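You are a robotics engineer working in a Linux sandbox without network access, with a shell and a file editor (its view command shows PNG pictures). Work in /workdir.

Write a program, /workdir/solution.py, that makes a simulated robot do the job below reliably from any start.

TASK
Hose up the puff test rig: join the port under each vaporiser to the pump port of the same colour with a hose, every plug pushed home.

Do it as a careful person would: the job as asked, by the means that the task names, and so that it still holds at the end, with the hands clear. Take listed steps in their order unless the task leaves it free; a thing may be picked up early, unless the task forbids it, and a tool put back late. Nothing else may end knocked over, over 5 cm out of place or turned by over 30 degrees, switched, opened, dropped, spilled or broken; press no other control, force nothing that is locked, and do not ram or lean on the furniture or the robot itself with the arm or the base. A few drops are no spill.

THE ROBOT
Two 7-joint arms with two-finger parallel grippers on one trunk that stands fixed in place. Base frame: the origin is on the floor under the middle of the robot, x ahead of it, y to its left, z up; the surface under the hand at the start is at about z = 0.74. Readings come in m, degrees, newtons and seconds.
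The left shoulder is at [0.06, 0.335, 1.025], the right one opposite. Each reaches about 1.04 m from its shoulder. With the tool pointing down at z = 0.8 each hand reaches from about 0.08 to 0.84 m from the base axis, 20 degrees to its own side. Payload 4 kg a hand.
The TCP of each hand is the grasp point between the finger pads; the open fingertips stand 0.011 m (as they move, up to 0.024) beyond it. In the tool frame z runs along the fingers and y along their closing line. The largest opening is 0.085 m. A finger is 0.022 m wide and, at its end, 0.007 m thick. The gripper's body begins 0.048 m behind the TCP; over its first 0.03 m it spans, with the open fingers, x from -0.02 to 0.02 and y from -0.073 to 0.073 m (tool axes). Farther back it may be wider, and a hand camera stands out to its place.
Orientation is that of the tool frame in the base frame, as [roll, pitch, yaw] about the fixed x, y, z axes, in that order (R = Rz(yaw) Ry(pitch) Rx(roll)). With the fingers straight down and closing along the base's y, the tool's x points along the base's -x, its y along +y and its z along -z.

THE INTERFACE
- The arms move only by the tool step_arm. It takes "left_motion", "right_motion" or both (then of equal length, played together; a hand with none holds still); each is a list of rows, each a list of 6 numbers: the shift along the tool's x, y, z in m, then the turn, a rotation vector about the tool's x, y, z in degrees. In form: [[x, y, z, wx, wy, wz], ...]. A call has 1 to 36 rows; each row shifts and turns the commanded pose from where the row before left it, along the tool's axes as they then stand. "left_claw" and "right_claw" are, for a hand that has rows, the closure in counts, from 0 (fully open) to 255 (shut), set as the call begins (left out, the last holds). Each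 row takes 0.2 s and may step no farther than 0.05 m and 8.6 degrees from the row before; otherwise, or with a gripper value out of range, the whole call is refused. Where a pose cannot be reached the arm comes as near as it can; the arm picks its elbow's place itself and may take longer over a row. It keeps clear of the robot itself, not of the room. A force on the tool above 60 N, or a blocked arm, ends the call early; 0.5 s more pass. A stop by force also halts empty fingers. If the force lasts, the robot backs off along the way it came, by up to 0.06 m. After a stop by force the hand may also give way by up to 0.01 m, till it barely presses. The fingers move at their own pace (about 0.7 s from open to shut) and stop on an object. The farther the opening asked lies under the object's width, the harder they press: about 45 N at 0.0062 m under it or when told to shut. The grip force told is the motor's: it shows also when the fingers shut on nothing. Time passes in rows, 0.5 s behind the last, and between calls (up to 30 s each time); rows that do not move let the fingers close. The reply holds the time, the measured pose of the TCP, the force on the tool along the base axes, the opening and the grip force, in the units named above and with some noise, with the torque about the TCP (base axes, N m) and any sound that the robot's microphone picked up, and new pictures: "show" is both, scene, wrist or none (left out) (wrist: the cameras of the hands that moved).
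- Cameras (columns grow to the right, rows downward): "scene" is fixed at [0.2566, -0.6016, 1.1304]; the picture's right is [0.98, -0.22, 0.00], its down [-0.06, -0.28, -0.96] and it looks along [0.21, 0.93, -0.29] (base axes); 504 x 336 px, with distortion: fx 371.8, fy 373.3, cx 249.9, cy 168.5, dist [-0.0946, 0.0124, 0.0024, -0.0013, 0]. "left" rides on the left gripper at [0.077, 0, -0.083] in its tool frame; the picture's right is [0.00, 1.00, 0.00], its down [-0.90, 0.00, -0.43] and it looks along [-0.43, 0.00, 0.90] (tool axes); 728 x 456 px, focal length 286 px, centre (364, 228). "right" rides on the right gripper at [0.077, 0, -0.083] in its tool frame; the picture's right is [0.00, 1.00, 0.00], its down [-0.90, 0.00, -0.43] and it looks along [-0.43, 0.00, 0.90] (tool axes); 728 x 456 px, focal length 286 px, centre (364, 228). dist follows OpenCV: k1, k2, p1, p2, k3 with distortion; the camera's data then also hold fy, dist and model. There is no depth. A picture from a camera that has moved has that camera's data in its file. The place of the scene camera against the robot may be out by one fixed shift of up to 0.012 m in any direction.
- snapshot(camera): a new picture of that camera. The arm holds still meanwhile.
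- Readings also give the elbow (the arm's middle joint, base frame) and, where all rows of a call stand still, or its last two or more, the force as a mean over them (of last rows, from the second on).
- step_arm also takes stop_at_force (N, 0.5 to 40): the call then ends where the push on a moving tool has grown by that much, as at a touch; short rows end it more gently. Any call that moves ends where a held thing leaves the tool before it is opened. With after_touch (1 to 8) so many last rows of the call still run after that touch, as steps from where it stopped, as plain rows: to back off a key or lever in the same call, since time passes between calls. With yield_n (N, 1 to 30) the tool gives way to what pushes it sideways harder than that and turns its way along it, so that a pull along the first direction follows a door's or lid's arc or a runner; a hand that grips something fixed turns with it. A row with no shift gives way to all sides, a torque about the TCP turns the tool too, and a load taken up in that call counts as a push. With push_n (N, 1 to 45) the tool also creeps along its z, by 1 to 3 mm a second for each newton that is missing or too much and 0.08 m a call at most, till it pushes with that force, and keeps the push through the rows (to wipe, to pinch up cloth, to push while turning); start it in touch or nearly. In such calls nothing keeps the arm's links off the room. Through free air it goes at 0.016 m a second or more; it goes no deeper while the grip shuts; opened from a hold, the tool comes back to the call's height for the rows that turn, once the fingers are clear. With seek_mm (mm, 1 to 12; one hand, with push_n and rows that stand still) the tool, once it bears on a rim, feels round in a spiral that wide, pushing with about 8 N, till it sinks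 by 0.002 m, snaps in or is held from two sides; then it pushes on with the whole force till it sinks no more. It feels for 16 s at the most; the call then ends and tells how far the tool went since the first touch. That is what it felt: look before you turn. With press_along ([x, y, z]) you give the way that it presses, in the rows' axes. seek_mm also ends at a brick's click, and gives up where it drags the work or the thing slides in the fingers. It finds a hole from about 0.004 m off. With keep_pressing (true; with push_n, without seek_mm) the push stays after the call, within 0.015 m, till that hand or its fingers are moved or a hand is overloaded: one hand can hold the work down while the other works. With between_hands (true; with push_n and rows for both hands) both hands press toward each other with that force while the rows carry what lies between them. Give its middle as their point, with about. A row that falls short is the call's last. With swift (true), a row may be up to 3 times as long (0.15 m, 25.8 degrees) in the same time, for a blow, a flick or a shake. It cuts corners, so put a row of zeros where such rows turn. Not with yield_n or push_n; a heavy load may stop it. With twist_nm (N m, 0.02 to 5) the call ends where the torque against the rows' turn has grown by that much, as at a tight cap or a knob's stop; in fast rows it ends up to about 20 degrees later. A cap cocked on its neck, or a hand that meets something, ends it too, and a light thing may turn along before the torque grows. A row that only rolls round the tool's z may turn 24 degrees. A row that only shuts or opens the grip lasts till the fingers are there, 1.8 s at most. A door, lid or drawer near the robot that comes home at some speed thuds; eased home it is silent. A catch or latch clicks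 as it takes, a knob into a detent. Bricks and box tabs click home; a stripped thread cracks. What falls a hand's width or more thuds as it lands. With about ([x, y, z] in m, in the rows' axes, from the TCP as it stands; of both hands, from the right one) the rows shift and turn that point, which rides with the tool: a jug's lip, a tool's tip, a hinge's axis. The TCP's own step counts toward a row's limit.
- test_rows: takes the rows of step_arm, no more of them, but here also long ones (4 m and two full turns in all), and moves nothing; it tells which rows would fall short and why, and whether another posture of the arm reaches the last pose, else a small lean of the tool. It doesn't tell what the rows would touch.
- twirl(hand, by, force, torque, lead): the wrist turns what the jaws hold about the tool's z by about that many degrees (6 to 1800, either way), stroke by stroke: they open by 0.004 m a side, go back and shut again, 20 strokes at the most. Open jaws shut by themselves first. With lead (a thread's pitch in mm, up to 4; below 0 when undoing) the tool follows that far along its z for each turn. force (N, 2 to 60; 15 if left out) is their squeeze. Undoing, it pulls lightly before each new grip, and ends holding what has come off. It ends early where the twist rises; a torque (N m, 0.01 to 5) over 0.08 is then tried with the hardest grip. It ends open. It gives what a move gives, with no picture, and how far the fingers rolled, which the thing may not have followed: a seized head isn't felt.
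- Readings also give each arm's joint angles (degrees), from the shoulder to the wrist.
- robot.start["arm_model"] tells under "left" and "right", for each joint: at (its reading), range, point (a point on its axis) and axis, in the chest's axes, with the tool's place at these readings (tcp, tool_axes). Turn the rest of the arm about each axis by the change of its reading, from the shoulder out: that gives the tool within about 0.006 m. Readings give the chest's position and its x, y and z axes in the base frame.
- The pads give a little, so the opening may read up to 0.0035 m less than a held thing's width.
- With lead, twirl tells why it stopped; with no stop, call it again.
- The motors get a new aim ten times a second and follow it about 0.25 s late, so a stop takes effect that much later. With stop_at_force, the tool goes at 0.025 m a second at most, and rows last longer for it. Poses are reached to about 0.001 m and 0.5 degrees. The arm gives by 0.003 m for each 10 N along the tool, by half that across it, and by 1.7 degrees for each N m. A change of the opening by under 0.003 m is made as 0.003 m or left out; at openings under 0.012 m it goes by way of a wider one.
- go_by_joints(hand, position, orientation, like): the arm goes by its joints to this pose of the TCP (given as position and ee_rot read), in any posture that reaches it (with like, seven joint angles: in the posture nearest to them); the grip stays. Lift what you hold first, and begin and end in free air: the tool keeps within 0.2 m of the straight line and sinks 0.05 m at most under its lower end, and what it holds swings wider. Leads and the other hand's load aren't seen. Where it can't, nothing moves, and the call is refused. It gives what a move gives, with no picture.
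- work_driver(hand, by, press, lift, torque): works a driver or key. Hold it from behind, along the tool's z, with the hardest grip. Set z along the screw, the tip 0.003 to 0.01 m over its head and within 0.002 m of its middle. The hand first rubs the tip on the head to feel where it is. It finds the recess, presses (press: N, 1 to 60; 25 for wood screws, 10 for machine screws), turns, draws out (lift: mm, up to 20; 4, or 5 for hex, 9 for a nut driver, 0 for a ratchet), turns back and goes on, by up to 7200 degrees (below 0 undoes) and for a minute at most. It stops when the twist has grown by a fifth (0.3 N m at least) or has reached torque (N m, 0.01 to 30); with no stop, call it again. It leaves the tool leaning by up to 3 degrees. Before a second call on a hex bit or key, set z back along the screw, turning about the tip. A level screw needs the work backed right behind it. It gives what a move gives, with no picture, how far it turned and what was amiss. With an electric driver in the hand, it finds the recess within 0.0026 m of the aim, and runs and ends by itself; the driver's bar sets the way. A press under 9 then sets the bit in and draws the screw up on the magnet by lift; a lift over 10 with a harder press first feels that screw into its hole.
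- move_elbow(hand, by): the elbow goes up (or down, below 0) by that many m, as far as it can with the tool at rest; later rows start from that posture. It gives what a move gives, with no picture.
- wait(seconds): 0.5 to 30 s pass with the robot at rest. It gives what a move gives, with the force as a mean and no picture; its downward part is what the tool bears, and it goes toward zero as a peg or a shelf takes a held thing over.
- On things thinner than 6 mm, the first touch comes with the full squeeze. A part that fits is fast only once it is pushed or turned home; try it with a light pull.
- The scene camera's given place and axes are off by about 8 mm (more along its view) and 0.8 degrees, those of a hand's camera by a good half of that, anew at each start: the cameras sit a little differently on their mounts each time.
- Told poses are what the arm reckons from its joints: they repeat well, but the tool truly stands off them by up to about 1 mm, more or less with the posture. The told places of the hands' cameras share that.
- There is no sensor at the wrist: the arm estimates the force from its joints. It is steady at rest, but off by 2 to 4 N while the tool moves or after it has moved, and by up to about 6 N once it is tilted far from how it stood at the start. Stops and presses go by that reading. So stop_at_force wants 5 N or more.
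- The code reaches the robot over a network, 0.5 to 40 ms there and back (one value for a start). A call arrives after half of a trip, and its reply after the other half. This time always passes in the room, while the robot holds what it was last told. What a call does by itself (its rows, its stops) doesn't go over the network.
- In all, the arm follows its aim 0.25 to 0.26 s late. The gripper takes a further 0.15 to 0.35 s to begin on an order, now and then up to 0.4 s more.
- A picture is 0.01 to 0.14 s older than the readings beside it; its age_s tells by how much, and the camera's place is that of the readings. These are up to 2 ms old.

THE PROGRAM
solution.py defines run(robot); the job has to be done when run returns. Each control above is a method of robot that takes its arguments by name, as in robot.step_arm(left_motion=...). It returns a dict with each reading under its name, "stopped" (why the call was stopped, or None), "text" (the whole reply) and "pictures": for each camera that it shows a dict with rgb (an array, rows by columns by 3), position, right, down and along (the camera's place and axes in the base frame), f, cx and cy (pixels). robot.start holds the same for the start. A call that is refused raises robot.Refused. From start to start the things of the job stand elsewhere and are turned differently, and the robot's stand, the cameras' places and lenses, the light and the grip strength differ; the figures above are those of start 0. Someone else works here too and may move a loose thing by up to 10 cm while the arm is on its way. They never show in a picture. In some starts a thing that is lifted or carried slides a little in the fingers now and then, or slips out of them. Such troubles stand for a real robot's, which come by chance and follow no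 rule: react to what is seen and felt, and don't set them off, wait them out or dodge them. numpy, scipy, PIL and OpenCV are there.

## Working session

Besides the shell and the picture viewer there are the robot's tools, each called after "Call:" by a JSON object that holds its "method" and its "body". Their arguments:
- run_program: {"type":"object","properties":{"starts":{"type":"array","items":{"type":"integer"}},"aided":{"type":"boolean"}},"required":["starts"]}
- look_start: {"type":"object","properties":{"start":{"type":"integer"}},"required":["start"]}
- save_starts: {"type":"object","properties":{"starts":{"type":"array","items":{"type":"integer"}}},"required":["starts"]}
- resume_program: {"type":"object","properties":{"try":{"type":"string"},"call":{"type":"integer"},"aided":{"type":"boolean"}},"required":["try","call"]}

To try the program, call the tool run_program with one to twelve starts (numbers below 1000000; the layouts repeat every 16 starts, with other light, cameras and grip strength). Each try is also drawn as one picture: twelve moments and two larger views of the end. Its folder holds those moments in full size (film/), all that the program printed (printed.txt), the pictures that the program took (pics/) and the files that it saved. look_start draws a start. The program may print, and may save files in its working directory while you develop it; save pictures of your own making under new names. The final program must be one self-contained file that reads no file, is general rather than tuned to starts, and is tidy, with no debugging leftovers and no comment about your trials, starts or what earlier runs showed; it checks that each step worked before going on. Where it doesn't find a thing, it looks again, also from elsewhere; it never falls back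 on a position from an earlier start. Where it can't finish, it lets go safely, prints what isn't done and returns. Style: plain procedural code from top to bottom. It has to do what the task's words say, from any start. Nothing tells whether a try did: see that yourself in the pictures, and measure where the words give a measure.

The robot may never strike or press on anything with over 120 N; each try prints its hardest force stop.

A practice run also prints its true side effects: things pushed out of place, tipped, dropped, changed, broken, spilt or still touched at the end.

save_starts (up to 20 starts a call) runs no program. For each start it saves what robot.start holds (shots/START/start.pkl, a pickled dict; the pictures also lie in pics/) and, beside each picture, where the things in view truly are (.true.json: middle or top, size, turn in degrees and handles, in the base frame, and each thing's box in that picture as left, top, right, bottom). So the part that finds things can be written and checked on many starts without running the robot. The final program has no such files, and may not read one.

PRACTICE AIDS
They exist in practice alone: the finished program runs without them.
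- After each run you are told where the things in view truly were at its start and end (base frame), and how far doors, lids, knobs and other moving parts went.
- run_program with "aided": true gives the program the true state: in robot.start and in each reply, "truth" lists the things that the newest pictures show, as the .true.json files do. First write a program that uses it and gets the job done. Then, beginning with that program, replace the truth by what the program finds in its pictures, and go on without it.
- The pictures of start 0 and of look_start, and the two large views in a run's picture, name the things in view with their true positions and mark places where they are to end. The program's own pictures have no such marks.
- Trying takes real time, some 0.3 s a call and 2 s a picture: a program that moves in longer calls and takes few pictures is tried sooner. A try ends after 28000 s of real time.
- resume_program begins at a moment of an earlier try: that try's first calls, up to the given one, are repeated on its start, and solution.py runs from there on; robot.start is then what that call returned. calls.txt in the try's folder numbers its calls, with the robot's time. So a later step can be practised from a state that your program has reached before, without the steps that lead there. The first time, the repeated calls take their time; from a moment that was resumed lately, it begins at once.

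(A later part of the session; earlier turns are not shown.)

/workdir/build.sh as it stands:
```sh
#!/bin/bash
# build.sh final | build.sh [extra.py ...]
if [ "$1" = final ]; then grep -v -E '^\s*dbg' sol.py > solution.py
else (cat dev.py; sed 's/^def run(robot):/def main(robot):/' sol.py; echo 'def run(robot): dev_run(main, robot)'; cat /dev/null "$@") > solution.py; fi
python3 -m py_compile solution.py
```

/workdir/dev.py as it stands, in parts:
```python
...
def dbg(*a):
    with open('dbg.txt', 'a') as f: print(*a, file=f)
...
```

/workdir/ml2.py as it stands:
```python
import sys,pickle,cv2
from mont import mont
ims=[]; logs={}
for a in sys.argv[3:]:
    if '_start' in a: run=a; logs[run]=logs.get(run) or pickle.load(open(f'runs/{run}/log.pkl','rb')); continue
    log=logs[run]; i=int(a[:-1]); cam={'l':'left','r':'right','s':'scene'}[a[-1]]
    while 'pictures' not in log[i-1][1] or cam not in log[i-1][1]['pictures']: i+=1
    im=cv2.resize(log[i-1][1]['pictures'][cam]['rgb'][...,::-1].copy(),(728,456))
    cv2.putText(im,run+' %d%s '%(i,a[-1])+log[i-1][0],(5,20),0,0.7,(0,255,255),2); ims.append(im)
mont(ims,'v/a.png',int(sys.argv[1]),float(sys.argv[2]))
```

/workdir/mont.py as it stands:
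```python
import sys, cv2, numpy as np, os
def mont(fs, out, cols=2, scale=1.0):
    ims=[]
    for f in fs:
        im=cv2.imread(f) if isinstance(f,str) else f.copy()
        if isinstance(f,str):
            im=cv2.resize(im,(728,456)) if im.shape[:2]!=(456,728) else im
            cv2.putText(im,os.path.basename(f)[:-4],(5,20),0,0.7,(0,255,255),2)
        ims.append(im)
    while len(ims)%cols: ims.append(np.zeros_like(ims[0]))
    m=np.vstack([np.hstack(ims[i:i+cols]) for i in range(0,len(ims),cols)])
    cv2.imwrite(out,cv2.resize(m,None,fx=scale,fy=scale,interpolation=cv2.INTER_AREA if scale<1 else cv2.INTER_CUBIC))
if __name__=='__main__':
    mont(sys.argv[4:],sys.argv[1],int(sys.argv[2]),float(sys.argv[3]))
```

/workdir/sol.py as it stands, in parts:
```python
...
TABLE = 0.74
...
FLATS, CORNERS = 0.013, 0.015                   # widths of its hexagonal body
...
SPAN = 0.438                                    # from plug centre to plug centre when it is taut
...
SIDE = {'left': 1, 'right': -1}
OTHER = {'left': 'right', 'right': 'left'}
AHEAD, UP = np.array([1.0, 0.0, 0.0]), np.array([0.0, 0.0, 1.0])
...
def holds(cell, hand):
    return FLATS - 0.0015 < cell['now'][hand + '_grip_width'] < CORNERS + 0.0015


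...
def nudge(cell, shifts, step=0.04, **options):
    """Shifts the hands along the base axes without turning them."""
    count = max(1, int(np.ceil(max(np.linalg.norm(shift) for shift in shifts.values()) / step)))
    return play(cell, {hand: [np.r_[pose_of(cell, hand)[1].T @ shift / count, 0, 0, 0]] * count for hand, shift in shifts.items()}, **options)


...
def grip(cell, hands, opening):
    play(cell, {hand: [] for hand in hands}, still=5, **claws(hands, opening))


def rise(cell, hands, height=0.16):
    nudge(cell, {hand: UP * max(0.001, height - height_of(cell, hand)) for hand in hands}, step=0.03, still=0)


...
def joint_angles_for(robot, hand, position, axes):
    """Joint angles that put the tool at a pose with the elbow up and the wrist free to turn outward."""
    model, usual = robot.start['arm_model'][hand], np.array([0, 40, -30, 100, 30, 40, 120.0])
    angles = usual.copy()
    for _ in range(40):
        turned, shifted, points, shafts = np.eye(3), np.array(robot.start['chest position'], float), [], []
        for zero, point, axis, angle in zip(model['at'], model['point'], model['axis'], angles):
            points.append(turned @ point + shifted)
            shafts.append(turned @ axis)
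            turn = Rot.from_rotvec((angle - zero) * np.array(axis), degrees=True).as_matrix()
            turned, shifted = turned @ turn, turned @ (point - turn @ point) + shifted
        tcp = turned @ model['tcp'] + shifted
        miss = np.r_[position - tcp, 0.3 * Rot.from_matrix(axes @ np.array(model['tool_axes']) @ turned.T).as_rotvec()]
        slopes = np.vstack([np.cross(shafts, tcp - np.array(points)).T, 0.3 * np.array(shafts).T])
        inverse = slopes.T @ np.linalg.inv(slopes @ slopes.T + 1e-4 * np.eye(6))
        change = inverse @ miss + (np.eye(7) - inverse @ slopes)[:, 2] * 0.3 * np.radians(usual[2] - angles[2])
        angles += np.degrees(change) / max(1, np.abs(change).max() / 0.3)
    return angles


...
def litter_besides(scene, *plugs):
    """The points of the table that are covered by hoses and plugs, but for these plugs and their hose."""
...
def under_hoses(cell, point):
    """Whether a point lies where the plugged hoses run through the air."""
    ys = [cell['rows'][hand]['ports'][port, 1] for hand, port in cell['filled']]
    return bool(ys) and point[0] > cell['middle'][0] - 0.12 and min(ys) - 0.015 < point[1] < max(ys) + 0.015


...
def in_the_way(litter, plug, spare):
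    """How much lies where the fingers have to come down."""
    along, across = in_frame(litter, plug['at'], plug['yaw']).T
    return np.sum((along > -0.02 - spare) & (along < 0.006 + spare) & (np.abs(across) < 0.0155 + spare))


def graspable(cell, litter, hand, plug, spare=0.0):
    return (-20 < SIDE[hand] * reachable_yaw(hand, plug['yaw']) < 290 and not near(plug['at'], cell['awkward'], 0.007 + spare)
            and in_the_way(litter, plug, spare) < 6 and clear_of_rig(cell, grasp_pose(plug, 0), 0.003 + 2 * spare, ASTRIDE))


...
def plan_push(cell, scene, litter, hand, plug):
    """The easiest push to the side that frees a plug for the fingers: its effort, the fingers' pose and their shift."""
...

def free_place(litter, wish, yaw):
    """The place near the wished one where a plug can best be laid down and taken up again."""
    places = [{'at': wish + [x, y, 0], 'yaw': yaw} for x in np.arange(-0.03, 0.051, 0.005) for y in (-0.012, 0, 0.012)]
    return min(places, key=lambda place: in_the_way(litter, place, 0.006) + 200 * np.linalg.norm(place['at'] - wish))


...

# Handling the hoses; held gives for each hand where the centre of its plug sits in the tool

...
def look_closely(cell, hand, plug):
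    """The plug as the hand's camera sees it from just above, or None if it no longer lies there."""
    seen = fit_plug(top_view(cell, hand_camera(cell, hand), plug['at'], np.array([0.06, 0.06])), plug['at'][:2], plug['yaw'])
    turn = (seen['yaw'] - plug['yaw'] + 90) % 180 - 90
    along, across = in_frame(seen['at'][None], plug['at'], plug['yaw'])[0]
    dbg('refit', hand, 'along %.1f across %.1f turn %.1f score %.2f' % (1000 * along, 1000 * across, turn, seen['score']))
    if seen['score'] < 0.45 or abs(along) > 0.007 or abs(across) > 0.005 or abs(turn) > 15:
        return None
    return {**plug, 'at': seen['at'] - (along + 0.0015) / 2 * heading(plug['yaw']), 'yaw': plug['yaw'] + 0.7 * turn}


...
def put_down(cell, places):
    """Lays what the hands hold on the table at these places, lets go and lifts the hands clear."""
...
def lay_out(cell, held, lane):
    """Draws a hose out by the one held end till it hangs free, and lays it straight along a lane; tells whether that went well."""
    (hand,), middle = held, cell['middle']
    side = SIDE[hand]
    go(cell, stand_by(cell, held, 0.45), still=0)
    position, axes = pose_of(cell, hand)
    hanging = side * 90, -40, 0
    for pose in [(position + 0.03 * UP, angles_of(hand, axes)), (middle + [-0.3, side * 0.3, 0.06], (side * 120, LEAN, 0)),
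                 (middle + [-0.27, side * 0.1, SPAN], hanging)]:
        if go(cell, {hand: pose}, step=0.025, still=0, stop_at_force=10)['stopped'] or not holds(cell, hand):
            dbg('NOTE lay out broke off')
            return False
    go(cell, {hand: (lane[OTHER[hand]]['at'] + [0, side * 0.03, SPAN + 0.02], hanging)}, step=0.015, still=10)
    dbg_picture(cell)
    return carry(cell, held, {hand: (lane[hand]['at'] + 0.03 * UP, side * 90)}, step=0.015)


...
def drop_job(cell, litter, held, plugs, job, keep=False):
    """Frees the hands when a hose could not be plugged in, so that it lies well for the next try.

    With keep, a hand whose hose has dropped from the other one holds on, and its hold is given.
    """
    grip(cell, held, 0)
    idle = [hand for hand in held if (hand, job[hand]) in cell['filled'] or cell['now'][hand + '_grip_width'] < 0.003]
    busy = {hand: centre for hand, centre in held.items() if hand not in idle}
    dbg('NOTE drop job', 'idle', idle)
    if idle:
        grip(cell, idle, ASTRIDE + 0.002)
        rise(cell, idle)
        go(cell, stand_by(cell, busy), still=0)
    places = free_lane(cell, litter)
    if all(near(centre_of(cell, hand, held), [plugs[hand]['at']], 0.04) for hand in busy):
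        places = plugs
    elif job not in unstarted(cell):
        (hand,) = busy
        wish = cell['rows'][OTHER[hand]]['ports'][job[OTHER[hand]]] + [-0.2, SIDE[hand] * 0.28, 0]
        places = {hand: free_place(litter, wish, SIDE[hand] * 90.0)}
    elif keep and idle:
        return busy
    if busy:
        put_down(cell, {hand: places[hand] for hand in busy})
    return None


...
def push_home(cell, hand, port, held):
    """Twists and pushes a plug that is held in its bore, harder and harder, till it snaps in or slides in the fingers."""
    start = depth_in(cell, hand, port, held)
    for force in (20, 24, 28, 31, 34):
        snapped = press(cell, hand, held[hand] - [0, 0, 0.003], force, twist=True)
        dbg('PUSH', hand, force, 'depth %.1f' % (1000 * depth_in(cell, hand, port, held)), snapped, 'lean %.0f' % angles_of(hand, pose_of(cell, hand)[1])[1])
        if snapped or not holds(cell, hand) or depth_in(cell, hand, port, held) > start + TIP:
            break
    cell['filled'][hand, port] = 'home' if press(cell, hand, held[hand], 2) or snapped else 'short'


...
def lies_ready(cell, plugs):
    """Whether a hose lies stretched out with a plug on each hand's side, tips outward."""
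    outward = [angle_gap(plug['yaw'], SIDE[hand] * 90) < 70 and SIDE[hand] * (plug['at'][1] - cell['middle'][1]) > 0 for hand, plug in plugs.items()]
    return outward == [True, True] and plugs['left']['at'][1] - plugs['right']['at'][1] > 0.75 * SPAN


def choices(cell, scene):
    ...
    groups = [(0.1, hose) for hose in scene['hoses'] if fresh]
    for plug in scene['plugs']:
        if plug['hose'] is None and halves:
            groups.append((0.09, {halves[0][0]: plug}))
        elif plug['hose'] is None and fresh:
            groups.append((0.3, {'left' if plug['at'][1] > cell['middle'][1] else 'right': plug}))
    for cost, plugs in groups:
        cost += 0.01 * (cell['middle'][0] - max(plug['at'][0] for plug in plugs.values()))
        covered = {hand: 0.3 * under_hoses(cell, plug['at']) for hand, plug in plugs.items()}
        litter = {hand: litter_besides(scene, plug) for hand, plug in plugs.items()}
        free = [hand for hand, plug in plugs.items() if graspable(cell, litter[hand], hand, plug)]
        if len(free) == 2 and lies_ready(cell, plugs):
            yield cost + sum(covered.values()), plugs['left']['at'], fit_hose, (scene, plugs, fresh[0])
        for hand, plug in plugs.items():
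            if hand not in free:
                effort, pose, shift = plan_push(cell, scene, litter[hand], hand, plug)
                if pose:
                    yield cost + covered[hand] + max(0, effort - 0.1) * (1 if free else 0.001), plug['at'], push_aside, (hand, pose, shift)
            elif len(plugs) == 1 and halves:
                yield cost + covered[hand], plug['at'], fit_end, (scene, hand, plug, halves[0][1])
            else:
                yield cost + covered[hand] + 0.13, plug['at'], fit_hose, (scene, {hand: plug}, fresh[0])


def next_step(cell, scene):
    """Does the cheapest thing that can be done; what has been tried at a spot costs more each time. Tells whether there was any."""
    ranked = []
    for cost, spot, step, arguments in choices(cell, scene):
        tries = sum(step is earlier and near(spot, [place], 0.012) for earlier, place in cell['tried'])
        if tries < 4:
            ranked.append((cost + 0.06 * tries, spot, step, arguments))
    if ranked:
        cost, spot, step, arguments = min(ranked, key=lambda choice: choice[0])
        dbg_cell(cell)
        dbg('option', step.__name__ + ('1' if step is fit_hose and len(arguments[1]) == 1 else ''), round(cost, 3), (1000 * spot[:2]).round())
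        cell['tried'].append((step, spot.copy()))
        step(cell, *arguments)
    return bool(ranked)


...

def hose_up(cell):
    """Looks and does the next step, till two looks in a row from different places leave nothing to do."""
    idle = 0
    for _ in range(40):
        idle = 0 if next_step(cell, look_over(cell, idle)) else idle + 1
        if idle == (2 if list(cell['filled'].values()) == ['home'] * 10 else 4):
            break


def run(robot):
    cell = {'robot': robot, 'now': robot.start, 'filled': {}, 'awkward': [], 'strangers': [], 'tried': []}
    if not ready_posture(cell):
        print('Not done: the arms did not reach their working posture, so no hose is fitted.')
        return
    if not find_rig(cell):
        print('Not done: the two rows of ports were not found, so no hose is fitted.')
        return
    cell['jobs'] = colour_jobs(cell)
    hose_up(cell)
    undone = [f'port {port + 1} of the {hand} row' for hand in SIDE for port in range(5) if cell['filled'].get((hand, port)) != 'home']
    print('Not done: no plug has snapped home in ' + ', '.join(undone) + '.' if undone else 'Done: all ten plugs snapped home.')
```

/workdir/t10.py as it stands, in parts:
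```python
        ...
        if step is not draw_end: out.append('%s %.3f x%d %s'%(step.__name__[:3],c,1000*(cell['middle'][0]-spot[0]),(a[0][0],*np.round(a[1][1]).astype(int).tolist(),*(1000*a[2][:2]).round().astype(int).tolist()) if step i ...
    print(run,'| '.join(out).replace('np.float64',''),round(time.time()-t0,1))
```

```bash
cd /workdir && sed -i 's/for force in (20, 24, 28, 31, 34):/for force in (20, 24):/' sol.py && grep -h "^refit" runs/01[4-6]*/dbg.txt runs/02*/dbg.txt | awk '{a=$4<0?-$4:$4; b=$6<0?-$6:$6; t=$8<0?-$8:$8; if (a>4||b>3||t>6||$10<0.55) print; n++} END{print n}'; awk '$1==130{p=1} $1==139{exit} p' runs/022_start19/dbg.txt | grep -v -E "^[0-9]+ [a-z_]+ l " | cut -c1-200; python3 ml2.py 3 0.7 022_start19 130r 132r 138r 145r 152r 159r
```

```text
refit right along 4.3 across -0.5 turn -0.9 score 0.77
refit left along 4.3 across 0.1 turn 1.7 score 0.66
refit left along 4.2 across -0.8 turn -0.4 score 0.66
refit left along -2.3 across 3.3 turn 0.2 score 0.79
refit left along -1.9 across 4.5 turn -1.6 score 0.77
refit left along -0.1 across 1.4 turn 6.7 score 0.47
refit left along -1.5 across 4.4 turn -0.8 score 0.77
refit left along -2.3 across 3.4 turn -0.7 score 0.78
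refit left along 4.3 across -1.3 turn -1.2 score 0.70
refit left along 4.6 across 0.7 turn -2.1 score 0.71
refit left along 5.0 across 0.4 turn -2.1 score 0.72
refit right along 1.5 across -3.4 turn 1.7 score 0.74
refit left along -2.1 across 3.1 turn -0.6 score 0.78
refit left along -1.6 across 4.8 turn -1.8 score 0.77
refit left along -2.1 across 3.3 turn -1.4 score 0.78
refit left along -3.5 across 3.1 turn 0.7 score 0.70
refit left along 4.4 across -0.1 turn -2.9 score 0.72
refit left along 4.4 across 0.3 turn -1.7 score 0.71
refit left along 4.3 across -0.1 turn -3.0 score 0.73
refit left along 4.2 across 0.5 turn -2.9 score 0.71
refit left along 4.2 across -0.3 turn -1.8 score 0.48
refit left along 4.2 across -0.4 turn -0.4 score 0.69
refit left along 4.2 across -0.3 turn 1.9 score 0.67
refit left along -0.2 across 3.6 turn -0.3 score 0.75
refit left along 4.3 across 0.4 turn -0.7 score 0.73
refit left along 4.4 across -0.6 turn 1.7 score 0.68
refit left along 4.3 across 0.4 turn 0.1 score 0.69
refit left along 4.2 across 0.3 turn -3.3 score 0.69
329
130 look_over r 0.5343 -0.1592 0.97 | 179.9 -8.1 179.7 F 0.3 -1.15 0.91 w 0.0191 t 275.6 
plugs 516,207,124(0.86) 377,187,90(0.88) 450,219,73(0.84) 380,-245,-90(0.89) 528,-187,-126(0.87) 397,-205,-87(0.91) pairs [(2, 5, 4), (1, 3, 4), (0, 4, 5)]
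option fit_hose 0.102 [450. 219.]
131 pick r 0.3971 -0.1936 0.9257 | 179.9 20.3 92.9 F -0.1 -2.3 1.4 w 0.0191 t 280.8 
132 pick r 0.3958 -0.1924 0.8253 | -180.0 19.8 92.9 F 1.01 -1.76 1.5 w 0.0191 t 282.5 
refit left along 0.6 across 0.3 turn -0.1 score 0.82
refit right along 3.7 across 1.2 turn -1.3 score 0.76
133 pick r 0.3972 -0.1933 0.786 | -180.0 19.9 91.9 F 0.33 -1.69 1.54 w 0.0191 t 285.1 
135 pick r 0.3974 -0.1934 0.77 | -179.9 19.9 92.0 F 1.0 -1.9 2.7 w 0.0191 t 289.0 row 7 (right hand): the force on the to
PICK FAILED ['right']
136 pick r 0.3974 -0.1934 0.7701 | -179.9 19.9 91.9 F 1.0 -1.93 2.46 w 0.0191 t 290.5 
137 rise r 0.3982 -0.1937 0.9257 | -180.0 19.8 91.9 F 0.1 -2.7 0.1 w 0.0191 t 292.4 
138 look_over r 0.5339 -0.1597 0.9691 | 180.0 -8.2 -179.7 F 0.16 -0.13 1.03 w 0.0191 t 296.3 
plugs 377,187,91(0.88) 517,207,124(0.85) 451,219,73(0.85) 380,-245,-89(0.89) 528,-187,-126(0.86) 397,-205,-87(0.91) pairs [(2, 5, 4), (1, 4, 4), (0, 3, 4)]
option push_aside 0.102 [ 397. -205.]
```

View /workdir/v/a.png

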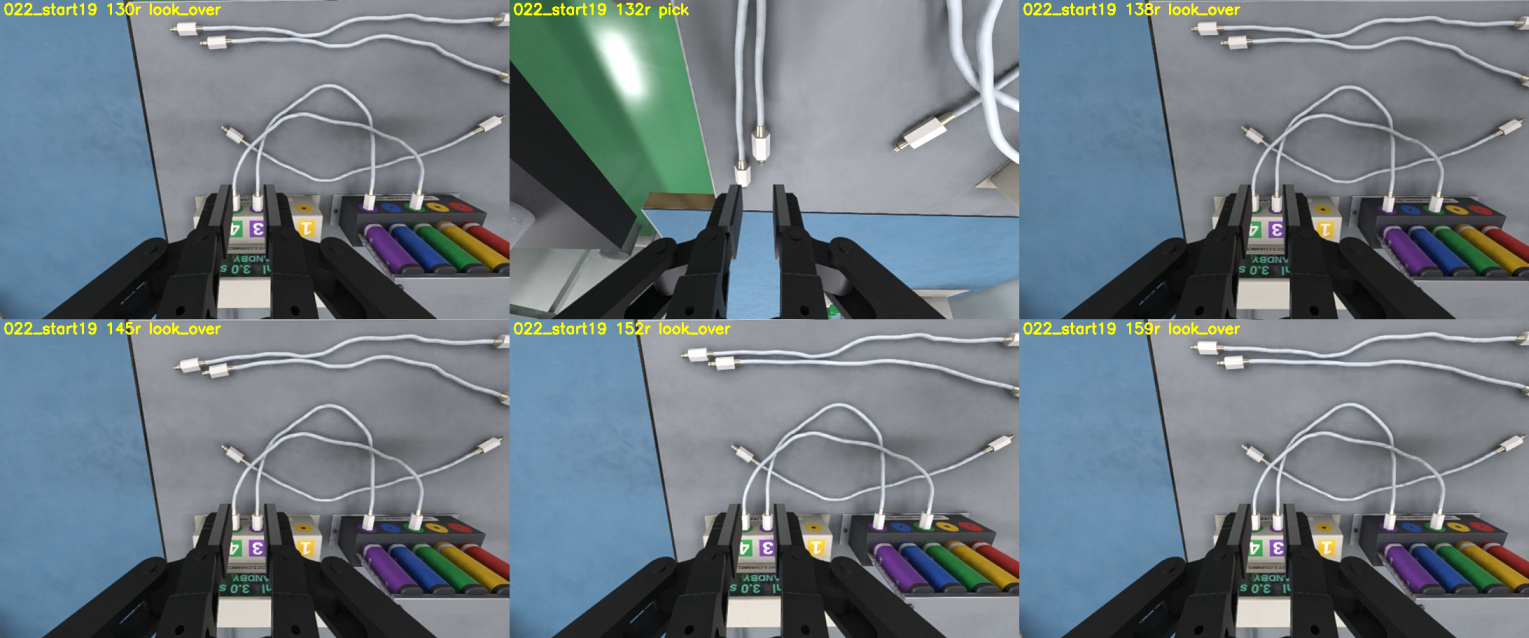

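```bash
cd /workdir && python3 - <<'EOF'
s=open('sol.py').read()
s=s.replace("abs(along) > 0.007 or abs(across) > 0.005 or","abs(along) > 0.009 or abs(across) > 0.007 or")
a=s.index("        covered = {hand: 0.3 * under_hoses"); b=s.index("def next_step(")
s=s[:a]+'''        litter = {hand: litter_besides(scene, plug) for hand, plug in plugs.items()}
        bother = {hand: 0.3 * under_hoses(cell, plug['at']) + 0.01 * (in_the_way(litter[hand], plug, 0.002) > 6) for hand, plug in plugs.items()}
        free = [hand for hand, plug in plugs.items() if graspable(cell, litter[hand], hand, plug)]
        if len(free) == 2 and lies_ready(cell, plugs):
            yield cost + sum(bother.values()), plugs['left']['at'], fit_hose, (scene, plugs, fresh[0])
        for hand, plug in plugs.items():
            if hand not in free:
                effort, pose, shift = plan_push(cell, scene, litter[hand], hand, plug)
                if pose:
                    among_hoses = 0.02 * graspable(cell, litter[hand][:0], hand, plug)
                    yield cost + bother[hand] + among_hoses + max(0, effort - 0.1) * (1 if free else 0.001), plug['at'], push_aside, (hand, pose, shift)
            elif len(plugs) == 1 and halves:
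                yield cost + bother[hand], plug['at'], fit_end, (scene, hand, plug, halves[0][1])
            else:
                yield cost + bother[hand] + 0.13, plug['at'], fit_hose, (scene, {hand: plug}, fresh[0])


'''+s[b:]
open('sol.py','w').write(s)
EOF
cat > drops.py <<'EOF'
PLAN = {1: (0, ['left']), 3: (2, ['right']), 5: ('started', ['right']), 7: (0, ['left', 'right']), 9: (1, ['left'])}
COUNT = {'plug_in': 0, 'carry': 99}
real_plug_in, real_carry, real_start = plug_in, carry, start_plug
def let_fall(cell, hands):
    dbg('NOTE TEST DROP', hands)
    grip(cell, hands, 0.03); grip(cell, hands, 0); grip(cell, hands, 0)
def plug_in(cell, held, job):
    COUNT['plug_in'] += 1; COUNT['carry'] = 0
    return real_plug_in(cell, held, job)
def carry(cell, held, places, **options):
    ok = real_carry(cell, held, places, **options)
    when, hands = PLAN.get(COUNT['plug_in'], (None, None)); COUNT['carry'] += 1
    if when == COUNT['carry'] - 1:
        let_fall(cell, [h for h in hands if h in held] or list(held)); return False
    return ok
def start_plug(cell, hand, port, held):
    when, hands = PLAN.get(COUNT['plug_in'], (None, None))
    if when == 'started' and hand in hands: let_fall(cell, hands)
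    return real_start(cell, hand, port, held)
EOF
./build.sh drops.py
```

```text
(no output)
```

Call:
{"method": "run_program", "body": {"starts": [40,43,44], "aided": true}}

```text
start 40: the program ran to its end; ended at 1031 s after 433 calls; force stops 0; side effects: none; picture: runs/024_start40/film.png
truly, at the start (base frame, m): silicone hose middle [0.444, 0.092, 0.743]; hose plug middle [0.432, 0.309, 0.746], turned -70.0 degrees; hose plug middle [0.457, -0.125, 0.746], turned 117.0 degrees; silicone hose middle [0.491, 0.081, 0.743]; hose plug middle [0.487, 0.298, 0.746], turned -72.0 degrees; hose plug middle [0.496, -0.137, 0.746], turned 115.0 degrees; silicone hose middle [0.53, 0.102, 0.743]; hose plug middle [0.53, 0.319, 0.746], turned -60.0 degrees; hose plug middle [0.53, -0.115, 0.746], turned 127.0 degrees; silicone hose middle [0.57, 0.133, 0.743]; hose plug middle [0.565, 0.351, 0.746], turned -72.0 degrees; hose plug middle [0.575, -0.084, 0.746], turned 115.0 degrees; silicone hose middle [0.603, 0.152, 0.743]; hose plug middle [0.598, 0.369, 0.746], turned -72.0 degrees; hose plug middle [0.608, -0.066, 0.746], turned 115.0 degrees
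truly, at the end (base frame, m): silicone hose middle [0.588, 0.066, 0.774]; hose plug middle [0.678, 0.206, 0.785], turned -90.0 degrees; hose plug middle [0.678, -0.074, 0.785], turned 90.0 degrees; silicone hose middle [0.576, 0.173, 0.762]; hose plug middle [0.678, 0.278, 0.785], turned 90.0 degrees; hose plug middle [0.678, 0.07, 0.785], turned 95.0 degrees; silicone hose middle [0.589, 0.104, 0.768]; hose plug middle [0.678, 0.242, 0.785], turned 87.0 degrees; hose plug middle [0.678, -0.038, 0.785], turned 93.0 degrees; silicone hose middle [0.571, 0.089, 0.76]; hose plug middle [0.678, 0.17, 0.784], turned 104.0 degrees; hose plug middle [0.678, -0.002, 0.785], turned -131.0 degrees; silicone hose middle [0.588, 0.176, 0.773]; hose plug middle [0.678, 0.314, 0.785], turned 90.0 degrees; hose plug middle [0.678, 0.034, 0.785], turned -89.0 degrees; red tape gun middle [0.608, 0.539, 0.769], turned 10.0 degrees
truly, parts that move: brown shipping box right bottom flap turns from 90 (shut) to 0 (open) degrees: -0 at the start, -0 to -0 on the way, -0 at the end
Done: all ten plugs snapped home.

start 43: the program ran to its end; ended at 1512 s after 646 calls; force stops 0; side effects: none; picture: runs/024_start43/film.png
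truly, at the start (base frame, m): silicone hose middle [0.398, 0.093, 0.743]; hose plug middle [0.398, 0.31, 0.746], turned -73.0 degrees; hose plug middle [0.399, -0.125, 0.746], turned 114.0 degrees; silicone hose middle [0.438, 0.087, 0.743]; hose plug middle [0.441, 0.305, 0.746], turned -74.0 degrees; hose plug middle [0.434, -0.13, 0.746], turned 113.0 degrees; silicone hose middle [0.471, 0.064, 0.743]; hose plug middle [0.472, 0.281, 0.746], turned -74.0 degrees; hose plug middle [0.469, -0.154, 0.746], turned 113.0 degrees; silicone hose middle [0.559, 0.119, 0.743]; hose plug middle [0.532, 0.331, 0.746], turned 116.0 degrees; hose plug middle [0.578, -0.092, 0.746], turned -12.0 degrees; silicone hose middle [0.577, 0.053, 0.745]; hose plug middle [0.59, 0.27, 0.746], turned -104.0 degrees; hose plug middle [0.54, -0.161, 0.746], turned 141.0 degrees
truly, at the end (base frame, m): silicone hose middle [0.525, 0.125, 0.762]; hose plug middle [0.627, 0.228, 0.785], turned 90.0 degrees; hose plug middle [0.628, 0.02, 0.785], turned -153.0 degrees; silicone hose middle [0.538, 0.015, 0.771]; hose plug middle [0.628, 0.156, 0.785], turned 93.0 degrees; hose plug middle [0.628, -0.123, 0.785], turned 91.0 degrees; silicone hose middle [0.538, 0.056, 0.769]; hose plug middle [0.628, 0.192, 0.785], turned 91.0 degrees; hose plug middle [0.628, -0.087, 0.785], turned -93.0 degrees; silicone hose middle [0.52, 0.041, 0.761]; hose plug middle [0.628, 0.12, 0.784], turned 149.0 degrees; hose plug middle [0.627, -0.052, 0.784], turned -92.0 degrees; silicone hose middle [0.538, 0.126, 0.77]; hose plug middle [0.628, 0.264, 0.785], turned 90.0 degrees; hose plug middle [0.628, -0.016, 0.784], turned -90.0 degrees; red tape gun middle [0.558, 0.489, 0.769], turned 10.0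 degrees
truly, parts that move: brown shipping box right wall turns from 90 (shut) to 0 (open) degrees: 2 at the start, 2 to 2 on the way, 2 at the end; brown shipping box right bottom flap turns from 90 (shut) to 0 (open) degrees: -0 at the start, -0 to -0 on the way, -0 at the end; brown shipping box right top flap turns from 90 (shut) to 0 (open) degrees: -0 at the start, -0 to -0 on the way, -0 at the end; brown shipping box back wall turns from 90 (shut) to 0 (open) degrees: 178 at the start, 178 to 178 on the way, 178 at the end; brown shipping box back bottom flap turns from 90 (shut) to 0 (open) degrees: 0 at the start, 0 to 0 on the way, 0 at the end; brown shipping box back top flap turns from 90 (shut) to 0 (open) degrees: 0 at the start, 0 to 0 on the way, 0 at the end
Done: all ten plugs snapped home.

start 44: the program ran to its end; ended at 1168 s after 492 calls; force stops 0; side effects: none; picture: runs/024_start44/film.png
truly, at the start (base frame, m): silicone hose middle [0.353, -0.068, 0.743]; hose plug middle [0.352, 0.149, 0.746], turned -65.0 degrees; hose plug middle [0.354, -0.286, 0.746], turned 125.0 degrees; silicone hose middle [0.395, 0.036, 0.743]; hose plug middle [0.415, 0.252, 0.746], turned -70.0 degrees; hose plug middle [0.376, -0.181, 0.746], turned 120.0 degrees; silicone hose middle [0.478, 0.048, 0.745]; hose plug middle [0.525, 0.261, 0.746], turned -34.0 degrees; hose plug middle [0.43, -0.164, 0.747], turned -102.0 degrees; silicone hose middle [0.457, -0.064, 0.743]; hose plug middle [0.451, 0.142, 0.746], turned 153.0 degrees; hose plug middle [0.466, -0.271, 0.746], turned -21.0 degrees; silicone hose middle [0.528, -0.065, 0.743]; hose plug middle [0.511, 0.152, 0.746], turned -61.0 degrees; hose plug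 middle [0.545, -0.282, 0.746], turned 130.0 degrees; red tape gun middle [0.508, 0.389, 0.769], turned 10.0 degrees
truly, at the end (base frame, m): silicone hose middle [0.488, 0.024, 0.774]; hose plug middle [0.578, 0.164, 0.785], turned -144.0 degrees; hose plug middle [0.579, -0.116, 0.785], turned -85.0 degrees; silicone hose middle [0.487, -0.081, 0.77]; hose plug middle [0.577, 0.056, 0.784], turned -92.0 degrees; hose plug middle [0.578, -0.223, 0.785], turned -172.0 degrees; silicone hose middle [0.48, 0.008, 0.763]; hose plug middle [0.578, 0.128, 0.785], turned -90.0 degrees; hose plug middle [0.579, -0.08, 0.785], turned 90.0 degrees; silicone hose middle [0.489, -0.044, 0.766]; hose plug middle [0.578, 0.092, 0.785], turned 84.0 degrees; hose plug middle [0.578, -0.187, 0.785], turned -92.0 degrees; silicone hose middle [0.472, -0.058, 0.759]; hose plug middle [0.578, 0.02, 0.784], turned 153.0 degrees; hose plug middle [0.578, -0.152, 0.785], turned 153.0 degrees; red tape gun middle [0.508, 0.389, 0.769], turned 10.0 degrees
Done: all ten plugs snapped home.
```

```bash
cd /workdir; python3 brief.py 024 x | sed 's/shove/sh/g; s/np.float64//g'
```

```text
024_start40 
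   @10 FIT {TEST DROP ['left']} {['heard: thud']      ['heard: thud']} {drop job idle ['left']} <@38 7 plugs 0 pairs max 0> {other end [([27.0, -34.0], 92, (0.88)), ([-46.0, -1.0], 100, (0.79)), ([-28.0, -24.0], 95, (0.75))]} {PUT DOWN ['right']} 
   @43 FIT [right [-1.9  1.3  0.4] 90 0.0148] r20:12.9!(21) shl20:9.7 shl24:11.4! 
   @91 FIT {TEST DROP ['right']} {drop job idle ['right']} <@121 4 plugs 0 pairs max 0> {other end [([13.0, -29.0], -88, (0.8)), ([-23.0, -59.0], -89, (0.72)), ([-49.0, -12.0], -82, (0.57))]} aiml1.7 [right [-3.2  1.   0.6] 90 0.0148] aimr1.6 l24:14.5!(22) r24:14.9!(25) 
   @162 FIT {TEST DROP ['right']} {drop job idle ['right']} <@204 4 plugs 0 pairs max 0> {other end [([14.0, -24.0], -88, (0.81)), ([-42.0, -47.0], -85, (0.73)), ([-28.0, -19.0], -77, (0.52))]} [left [-0.1  0.2 -0.9] 83 0.0148] [right [-2.3  0.5  0. ] 90 0.0148] Sl0:0.7-0.6 Sl4:5.7-0.6 l24:13.3!(21) shr20:10.0 shr24:10.5 shr28:11.0! 
   @259 push_aside 0.132 [468. -91.] {push aside right [13.  2.  0.] tilt 0 height 5.6 over 0.1} 
   @266 push_aside 0.132 [440. 308.] {push aside left [17.  1.  0.] tilt 0 height 5.6 over 0.1} 
   @273 push_aside 0.132 [455. 310.] {push aside left [17.  1.  0.] tilt 0 height 6.1 over 0.6} 
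   @280 FIT {TEST DROP ['left', 'right']} {['heard: thud, thud']      ['heard: thud, thud']} {drop job idle ['left', 'right']} <@300 4 plugs 1 pairs max 3> 
   @301 push_aside 0.101 [ 638. -107.] {push aside right [-32. -19.   0.] tilt 8 height 2.9 over 0.5} 
   @308 FIT l24:12.4!(18) r20:13.1!(19) 
   @349 FIT1 0.231 [ 599. -137.] <@364 1 plugs 0 pairs max 0> {other end [([45.0, 11.0], 103, (0.83))]} {TEST DROP ['left']} {drop job idle ['left']} <@392 2 plugs 0 pairs max 0> {other end [([36.0, 16.0], 100, (0.82))]} [right [-2.   0.3  0.5] 89 0.0148] [left [-2.   0.1  0.5] 90 0.0148] r24:13.8!(22) l20:15.5!(18)
024_start43 
   @10 push_aside 0.101 [588. 269.] {push aside left [-29.  -1.   0.] tilt 8 height 2.0 over 0.5} 
   @17 FIT {TEST DROP ['left']} {['heard: thud']      ['heard: thud']} {drop job idle ['left']} <@45 7 plugs 0 pairs max 0> {other end [([63.0, -1.0], 89, (0.8)), ([-4.0, 0.0], 73, (0.83)), ([32.0, 22.0], 88, (0.74)), ([16.0, 29.0], 87, (0.74))]} {strangers} {drop job idle []} {PUT DOWN ['right', 'left']} <@62 9 plugs 4 pairs max 4> <@63 8 plugs 3 pairs max 4> 
   @64 FIT [left [-1.9  0.   0.4] 90 0.0148] [right [0.7 0.1 0.1] 98 0.0148] l20:14.6!(19) shr20:8.3 shr24:11.7! <@112 7 plugs 3 pairs max 5> <@113 6 plugs 2 pairs max 4> 
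   @114 FIT {TEST DROP ['right']} {drop job idle ['right']} <@144 3 plugs 0 pairs max 0> {other end [([8.0, -28.0], -86, (0.71)), ([-65.0, -4.0], -91, (0.75)), ([-45.0, 5.0], -66, (0.5))]} [right [-1.9  0.5  0.8] 90 0.0133] l20:13.4!(20) r20:13.6!(20) <@183 5 plugs 2 pairs max 5> <@184 4 plugs 1 pairs max 3> 
   @185 push_aside 0.132 [440. 304.] {push aside left [-13.   0.   0.] tilt 0 height 1.7 over 0.2} 
   @192 push_aside 0.132 [ 435. -130.] {push aside right [-13.  -0.   0.] tilt 0 height 1.4 over 0.0} 
   @199 push_aside 0.132 [ 411. -116.] {push aside right [-34. -36.   0.] tilt 0 height 5.9 over 0.4} <@206 5 plugs 2 pairs max 6> 
   @207 FIT {PICK FAILED ['left']} <@215 5 plugs 2 pairs max 5> 
   @216 push_aside 0.132 [407. 296.] {push aside left [13. -3.  0.] tilt 0 height 13.3 over 7.8} <@221 5 plugs 2 pairs max 5> 
   @222 push_aside 0.132 [ 362. -131.] {push aside right [40. 11.  0.] tilt 0 height 0.6 over -0.8} 
   @229 push_aside 0.132 [389. 270.] {push aside left [-13.   1.   0.] tilt 0 height 5.7 over 0.2} 
   @236 push_aside 0.162 [432. 304.] {push aside left [-17.   0.   0.] tilt 0 height 1.6 over 0.1} 
   @243 push_aside 0.132 [418. 304.] {push aside left [-13.  -1.   0.] tilt 0 height 2.0 over 0.5} 
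   @250 push_aside 0.132 [393. 299.] {push aside left [53. -2.  0.] tilt 0 height 13.3 over 7.8} 
   @255 push_aside 0.192 [ 428. -129.] {push aside right [-13.   1.   0.] tilt 0 height 1.3 over -0.2} 
   @262 push_aside 0.132 [ 399. -122.] {push aside right [-9. -9.  0.] tilt 0 height 4.9 over -0.6} 
   @269 push_aside 0.192 [ 392. -129.] {push aside right [10.  8.  0.] tilt 0 height 6.7 over 1.3} 
   @276 push_aside 0.192 [ 422. -128.] {push aside right [-13.   1.   0.] tilt 0 height 1.6 over 0.2} 
   @283 push_aside 0.132 [ 392. -159.] {push aside right [-17.  -2.   0.] tilt 0 height 6.6 over 1.1} 
   @290 push_aside 0.193 [392. 299.] {push aside left [57.  1.  0.] tilt 0 height 5.4 over -0.1} 
   @297 push_aside 0.132 [459. 297.] {push aside left [-62.  19.   0.] tilt 0 height 1.3 over -0.2} 
   @304 push_aside 0.185 [375. 272.] {push aside left [56.  9.  0.] tilt 0 height 1.1 over -0.4} 
   @311 push_aside 0.132 [424. 272.] {push aside left [-21.   2.   0.] tilt 0 height 5.7 over 0.2} 
   @318 push_aside 0.132 [406. 274.] {push aside left [-13.  -0.   0.] tilt 0 height 6.0 over 0.6} 
   @325 FIT {TEST DROP ['right']} {drop job idle ['right']} <@367 4 plugs 0 pairs max 0> {other end [([-31.0, 5.0], -93, (0.73)), ([11.0, -23.0], -81, (0.55)), ([-55.0, 7.0], -57, (0.74))]} [left [-0.5  0.2  0.1] 87 0.0148] r20:13.7!(19) shl20:10.5 shl24:12.5! 
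   @414 push_aside 0.192 [419. 301.] {push aside left [-13.   1.   0.] tilt 0 height 6.5 over 1.1} 
   @421 push_aside 0.192 [424. 313.] {push aside left [-49.  -3.   0.] tilt 0 height 1.6 over 0.1} 
   @428 push_aside 0.176 [365. 294.] {push aside left [47. 15.  0.] tilt 0 height 2.1 over 0.7} 
   @435 FIT1 0.232 [ 394. -120.] <@450 2 plugs 0 pairs max 0> {other end [([-21.0, 41.0], 88, (0.78)), ([61.0, -1.0], 112, (0.75))]} {strangers} {drop job idle []} {PUT DOWN ['right', 'left']} 
   @467 FIT {TEST DROP ['left', 'right']} {['heard: thud']      ['heard: thud']} {drop job idle ['left', 'right']} 
   @487 FIT [left [-0.4 -0.4 -0.7] 94 0.0133] l24:13.9!(20) shr20:11.7! 
   @535 push_aside 0.401 [579. 177.] {push aside left [-39.  66.   0.] tilt 24 height 34.8 over 26.5} 
   @540 push_aside 0.431 [ 559. -128.] {push aside right [ -2. -17.   0.] tilt 0 height 7.1 over 1.6} <@547 2 plugs 0 pairs max 0> 
   @548 push_aside 0.491 [ 560. -134.] {push aside right [ -3. -17.   0.] tilt 0 height 6.9 over 1.5} 
   @555 FIT1 0.241 [ 560. -139.] <@570 1 plugs 0 pairs max 0> {other end [([57.0, -5.0], 116, (0.67))]} {TEST DROP ['left']} {drop job idle ['left']} <@598 1 plugs 0 pairs max 0> {other end [([47.0, 1.0], 109, (0.79))]} [right [-2.  -0.   1.5] 96 0.0133] [left [-2.9 -0.1  2. ] 86 0.0148] Sr0:2.6-2.3 Sr4:7.7-2.3 r24:14.3!(20) l24:16.3!(22)
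024_start44 
   @10 push_aside 0.1 [ 544. -281.] {push aside right [-29.  -2.   0.] tilt 8 height 0.9 over -0.6} 
   @17 FIT {TEST DROP ['left']} {['heard: thud']      ['heard: thud']} {drop job idle ['left']} <@45 5 plugs 0 pairs max 0> {other end [([-42.0, 1.0], 98, (0.84)), ([-26.0, -34.0], 92, (0.88))]} {PUT DOWN ['right']} 
   @50 FIT l20:13.2!(18) r20:12.8!(17) 
   @90 FIT {TEST DROP ['right']} {drop job idle ['right']} <@120 6 plugs 0 pairs max 0> {other end [([-28.0, 50.0], -97, (0.88)), ([9.0, -13.0], -82, (0.88)), ([-32.0, -12.0], -70, (0.75))]} l24:13.2!(19) shr20:12.3! 
   @167 push_aside 0.132 [ 375. -180.] {push aside right [13. -1.  0.] tilt 0 height 5.6 over 0.2} 
   @174 FIT {PICK FAILED ['right']} 
   @182 FIT {PICK FAILED ['right']} 
   @190 FIT {PICK FAILED ['left']} 
   @198 push_aside 0.112 [ 372. -242.] {push aside right [19.  8.  0.] tilt 0 height 5.9 over 0.4} 
   @205 push_aside 0.112 [353. 148.] {push aside left [17.  0.  0.] tilt 0 height 5.8 over 0.3} 
   @212 push_aside 0.132 [356. 185.] {push aside left [-17.   0.   0.] tilt 0 height 7.0 over 1.5} 
   @219 push_aside 0.172 [359. 151.] {push aside left [13.  0.  0.] tilt 0 height 5.9 over 0.4} 
   @226 FIT {PICK FAILED ['left']} 
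   @234 push_aside 0.174 [ 382. -181.] {push aside right [17.  0.  0.] tilt 0 height 5.6 over 0.1} 
   @241 push_aside 0.184 [368. 151.] {push aside left [17.  0.  0.] tilt 0 height 5.5 over 0.1} 
   @248 FIT [left [-1.   1.4  0.8] 93 0.0148] {TEST DROP ['right']} {drop job idle ['right']} <@290 5 plugs 0 pairs max 0> {other end [([-25.0, -41.0], -88, (0.84)), ([14.0, 7.0], -113, (0.9)), ([6.0, 61.0], 99, (0.91))]} [left [-0.8  1.5 -0.6] 85 0.0148] l20:14.0!(20) r24:14.4!(21) 
   @330 FIT {PICK FAILED ['left']} 
   @338 push_aside 0.112 [382. 149.] {push aside left [-44.   7.   0.] tilt 0 height 5.6 over 0.1} 
   @345 FIT {TEST DROP ['left', 'right']} {['heard: thud']      ['heard: thud']} {drop job idle ['left', 'right']} <@365 4 plugs 1 pairs max 12> 
   @366 FIT [left [ 0.5  0.9 -1.1] 96 0.0133] l24:11.4!(23) r20:12.9!(22) <@407 2 plugs 0 pairs max 0> 
   @408 FIT1 0.231 [ 511. -254.] <@423 1 plugs 0 pairs max 0> {other end [([-7.0, 25.0], 83, (0.86))]} {TEST DROP ['left']} {drop job idle ['left']} <@451 1 plugs 0 pairs max 0> {other end [([-11.0, 24.0], 86, (0.86))]} r24:13.9!(20) l20:13.1!(20)
```

```bash
cd /workdir && python3 - <<'EOF'
s=open('sol.py').read()
def between(a,b,new):
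    global s
    i=s.index(a); j=s.index(b,i); s=s[:i]+new+s[j:]
between('def free_place(','# Handling the hoses','''def free_places(litter, wishes):
    """The hands' wished places, shifted together to where plugs can best be laid down, tips outward, and taken up again."""
    options = []
    for x, y in product(np.arange(-0.03, 0.096, 0.005), np.linspace(-0.03, 0.03, 5)):
        places = {hand: {'at': wish + [x, y, 0], 'yaw': SIDE[hand] * 90.0} for hand, wish in wishes.items()}
        crowd = sum(in_the_way(litter, place, 0.006) + 0.2 * in_the_way(litter, place, 0.025) for place in places.values())
        options.append((crowd + 200 * np.hypot(x, y), places))
    return min(options, key=lambda option: option[0])[1]


def free_lane(cell, litter):
    """Places for the two ends of a hose that is to lie straight along the front of the table."""
    middle = np.array([cell['middle'][0] - 0.215, cell['middle'][1], TABLE + FLATS / 2])
    return free_places(litter, {hand: middle + [0, side * 0.2, 0] for hand, side in SIDE.items()})


''')
s=s.replace("""        wish = cell['rows'][OTHER[hand]]['ports'][job[OTHER[hand]]] + [-0.2, SIDE[hand] * 0.28, 0]
        places = {hand: free_place(litter, wish, SIDE[hand] * 90.0)}
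""","""        places = free_places(litter, {hand: cell['rows'][OTHER[hand]]['ports'][job[OTHER[hand]]] + [-0.2, SIDE[hand] * 0.28, 0]})
""")
s=s.replace("lane[OTHER[hand]]['at'] + [0, side * 0.03, SPAN + 0.02]","lane[OTHER[hand]]['at'] + [0, side * 0.04, SPAN + 0.02]")
s=s.replace("for _ in range(40):\n        idle","for _ in range(60):\n        idle")
between("    hose_up(cell)\n","    undone =","""    try:
        hose_up(cell)
    except robot.Refused as refusal:
        print('A move was refused:', refusal)
        let_go(cell)
""")
s=s.replace("def run(robot):","""def let_go(cell):
    \"\"\"Lays down whatever the hands still hold and lifts them clear.\"\"\"
    nudge(cell, {hand: -0.02 * AHEAD for hand in SIDE}, step=0.005, stop_at_force=10)
    places = {hand: place for hand, place in free_lane(cell, np.empty((0, 2))).items() if holds(cell, hand)}
    if places:
        put_down(cell, places)
    rise(cell, SIDE)


def run(robot):""")
open('sol.py','w').write(s)
EOF
./build.sh drops.py
```

```text
(no output)
```

Call:
{"method": "run_program", "body": {"starts": [43,44,37], "aided": true}}

```text
start 43: the program ran to its end; ended at 1190 s after 492 calls; force stops 0; side effects: none; picture: runs/025_start43/film.png
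truly, at the start (base frame, m): silicone hose middle [0.398, 0.093, 0.743]; hose plug middle [0.398, 0.31, 0.746], turned -73.0 degrees; hose plug middle [0.399, -0.125, 0.746], turned 114.0 degrees; silicone hose middle [0.438, 0.087, 0.743]; hose plug middle [0.441, 0.305, 0.746], turned -74.0 degrees; hose plug middle [0.434, -0.13, 0.746], turned 113.0 degrees; silicone hose middle [0.471, 0.064, 0.743]; hose plug middle [0.472, 0.281, 0.746], turned -74.0 degrees; hose plug middle [0.469, -0.154, 0.746], turned 113.0 degrees; silicone hose middle [0.559, 0.119, 0.743]; hose plug middle [0.532, 0.331, 0.746], turned 116.0 degrees; hose plug middle [0.578, -0.092, 0.746], turned -12.0 degrees; silicone hose middle [0.577, 0.053, 0.745]; hose plug middle [0.59, 0.27, 0.746], turned -104.0 degrees; hose plug middle [0.54, -0.161, 0.746], turned 141.0 degrees
truly, at the end (base frame, m): silicone hose middle [0.538, 0.016, 0.772]; hose plug middle [0.627, 0.156, 0.785], turned -89.0 degrees; hose plug middle [0.628, -0.124, 0.785], turned 90.0 degrees; silicone hose middle [0.524, 0.119, 0.764]; hose plug middle [0.628, 0.228, 0.784], turned 90.0 degrees; hose plug middle [0.628, 0.02, 0.785], turned -90.0 degrees; silicone hose middle [0.507, 0.139, 0.747]; hose plug middle [0.612, 0.257, 0.746], turned 145.0 degrees; hose plug middle [0.606, 0.004, 0.747], turned -19.0 degrees; silicone hose middle [0.521, 0.04, 0.76]; hose plug middle [0.627, 0.12, 0.784], turned 140.0 degrees; hose plug middle [0.628, -0.052, 0.785], turned 115.0 degrees; silicone hose middle [0.537, 0.057, 0.769]; hose plug middle [0.628, 0.192, 0.785], turned 91.0 degrees; hose plug middle [0.628, -0.088, 0.785], turned -90.0 degrees; red tape gun middle [0.558, 0.489, 0.769], turned 10.0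 degrees
truly, parts that move: brown shipping box right wall turns from 90 (shut) to 0 (open) degrees: 2 at the start, 2 to 2 on the way, 2 at the end; brown shipping box right bottom flap turns from 90 (shut) to 0 (open) degrees: -0 at the start, -0 to -0 on the way, -0 at the end
Not done: no plug has snapped home in port 5 of the left row, port 4 of the right row.

start 44: the program ran to its end; ended at 1192 s after 492 calls; force stops 0; side effects: none; picture: runs/025_start44/film.png
truly, at the start (base frame, m): silicone hose middle [0.353, -0.068, 0.743]; hose plug middle [0.352, 0.149, 0.746], turned -65.0 degrees; hose plug middle [0.354, -0.286, 0.746], turned 125.0 degrees; silicone hose middle [0.395, 0.036, 0.743]; hose plug middle [0.415, 0.252, 0.746], turned -70.0 degrees; hose plug middle [0.376, -0.181, 0.746], turned 120.0 degrees; silicone hose middle [0.478, 0.048, 0.745]; hose plug middle [0.525, 0.261, 0.746], turned -34.0 degrees; hose plug middle [0.43, -0.164, 0.747], turned -102.0 degrees; silicone hose middle [0.457, -0.064, 0.743]; hose plug middle [0.451, 0.142, 0.746], turned 153.0 degrees; hose plug middle [0.466, -0.271, 0.746], turned -21.0 degrees; silicone hose middle [0.528, -0.065, 0.743]; hose plug middle [0.511, 0.152, 0.746], turned -61.0 degrees; hose plug middle [0.545, -0.282, 0.746], turned 130.0 degrees; red tape gun middle [0.508, 0.389, 0.769], turned 10.0 degrees
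truly, at the end (base frame, m): silicone hose middle [0.488, -0.08, 0.769]; hose plug middle [0.578, 0.056, 0.785], turned 92.0 degrees; hose plug middle [0.578, -0.224, 0.785], turned -91.0 degrees; silicone hose middle [0.488, 0.024, 0.768]; hose plug middle [0.578, 0.165, 0.785], turned -142.0 degrees; hose plug middle [0.578, -0.116, 0.784], turned -95.0 degrees; silicone hose middle [0.473, -0.055, 0.76]; hose plug middle [0.578, 0.02, 0.785], turned 131.0 degrees; hose plug middle [0.578, -0.152, 0.785], turned -90.0 degrees; silicone hose middle [0.475, 0.026, 0.761]; hose plug middle [0.578, 0.128, 0.785], turned -95.0 degrees; hose plug middle [0.578, -0.08, 0.785], turned 90.0 degrees; silicone hose middle [0.489, -0.044, 0.767]; hose plug middle [0.578, 0.092, 0.785], turned 91.0 degrees; hose plug middle [0.578, -0.188, 0.785], turned -92.0 degrees; red tape gun middle [0.508, 0.389, 0.769], turned 10.0 degrees
Done: all ten plugs snapped home.

start 37: the program ran to its end; ended at 1131 s after 470 calls; force stops 0; side effects: none; picture: runs/025_start37/film.png
truly, at the start (base frame, m): silicone hose middle [0.379, 0.105, 0.743]; hose plug middle [0.372, 0.322, 0.746], turned -72.0 degrees; hose plug middle [0.386, -0.113, 0.746], turned 116.0 degrees; silicone hose middle [0.434, 0.088, 0.743]; hose plug middle [0.43, 0.305, 0.746], turned -72.0 degrees; hose plug middle [0.439, -0.13, 0.746], turned 115.0 degrees; silicone hose middle [0.475, 0.112, 0.743]; hose plug middle [0.469, 0.329, 0.746], turned -72.0 degrees; hose plug middle [0.481, -0.106, 0.746], turned 115.0 degrees; silicone hose middle [0.527, 0.179, 0.743]; hose plug middle [0.549, 0.395, 0.746], turned -79.0 degrees; hose plug middle [0.505, -0.038, 0.746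], turned 108.0 degrees; silicone hose middle [0.577, 0.12, 0.743]; hose plug middle [0.6, 0.336, 0.746], turned -79.0 degrees; hose plug middle [0.554, -0.096, 0.746], turned 108.0 degrees; red tape gun middle [0.558, 0.539, 0.769], turned 10.0 degrees
truly, at the end (base frame, m): silicone hose middle [0.539, 0.174, 0.773]; hose plug middle [0.627, 0.315, 0.785], turned 79.0 degrees; hose plug middle [0.628, 0.034, 0.785], turned 90.0 degrees; silicone hose middle [0.539, 0.067, 0.769]; hose plug middle [0.628, 0.206, 0.785], turned 115.0 degrees; hose plug middle [0.628, -0.074, 0.785], turned -118.0 degrees; silicone hose middle [0.539, 0.105, 0.767]; hose plug middle [0.628, 0.242, 0.785], turned 129.0 degrees; hose plug middle [0.628, -0.038, 0.785], turned 118.0 degrees; silicone hose middle [0.521, 0.09, 0.76]; hose plug middle [0.628, 0.17, 0.784], turned -111.0 degrees; hose plug middle [0.628, -0.002, 0.785], turned -159.0 degrees; silicone hose middle [0.526, 0.18, 0.761]; hose plug middle [0.628, 0.278, 0.785], turned 89.0 degrees; hose plug middle [0.628, 0.07, 0.785], turned -90.0 degrees; red tape gun middle [0.558, 0.539, 0.769], turned 10.0 degrees
Done: all ten plugs snapped home.
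```

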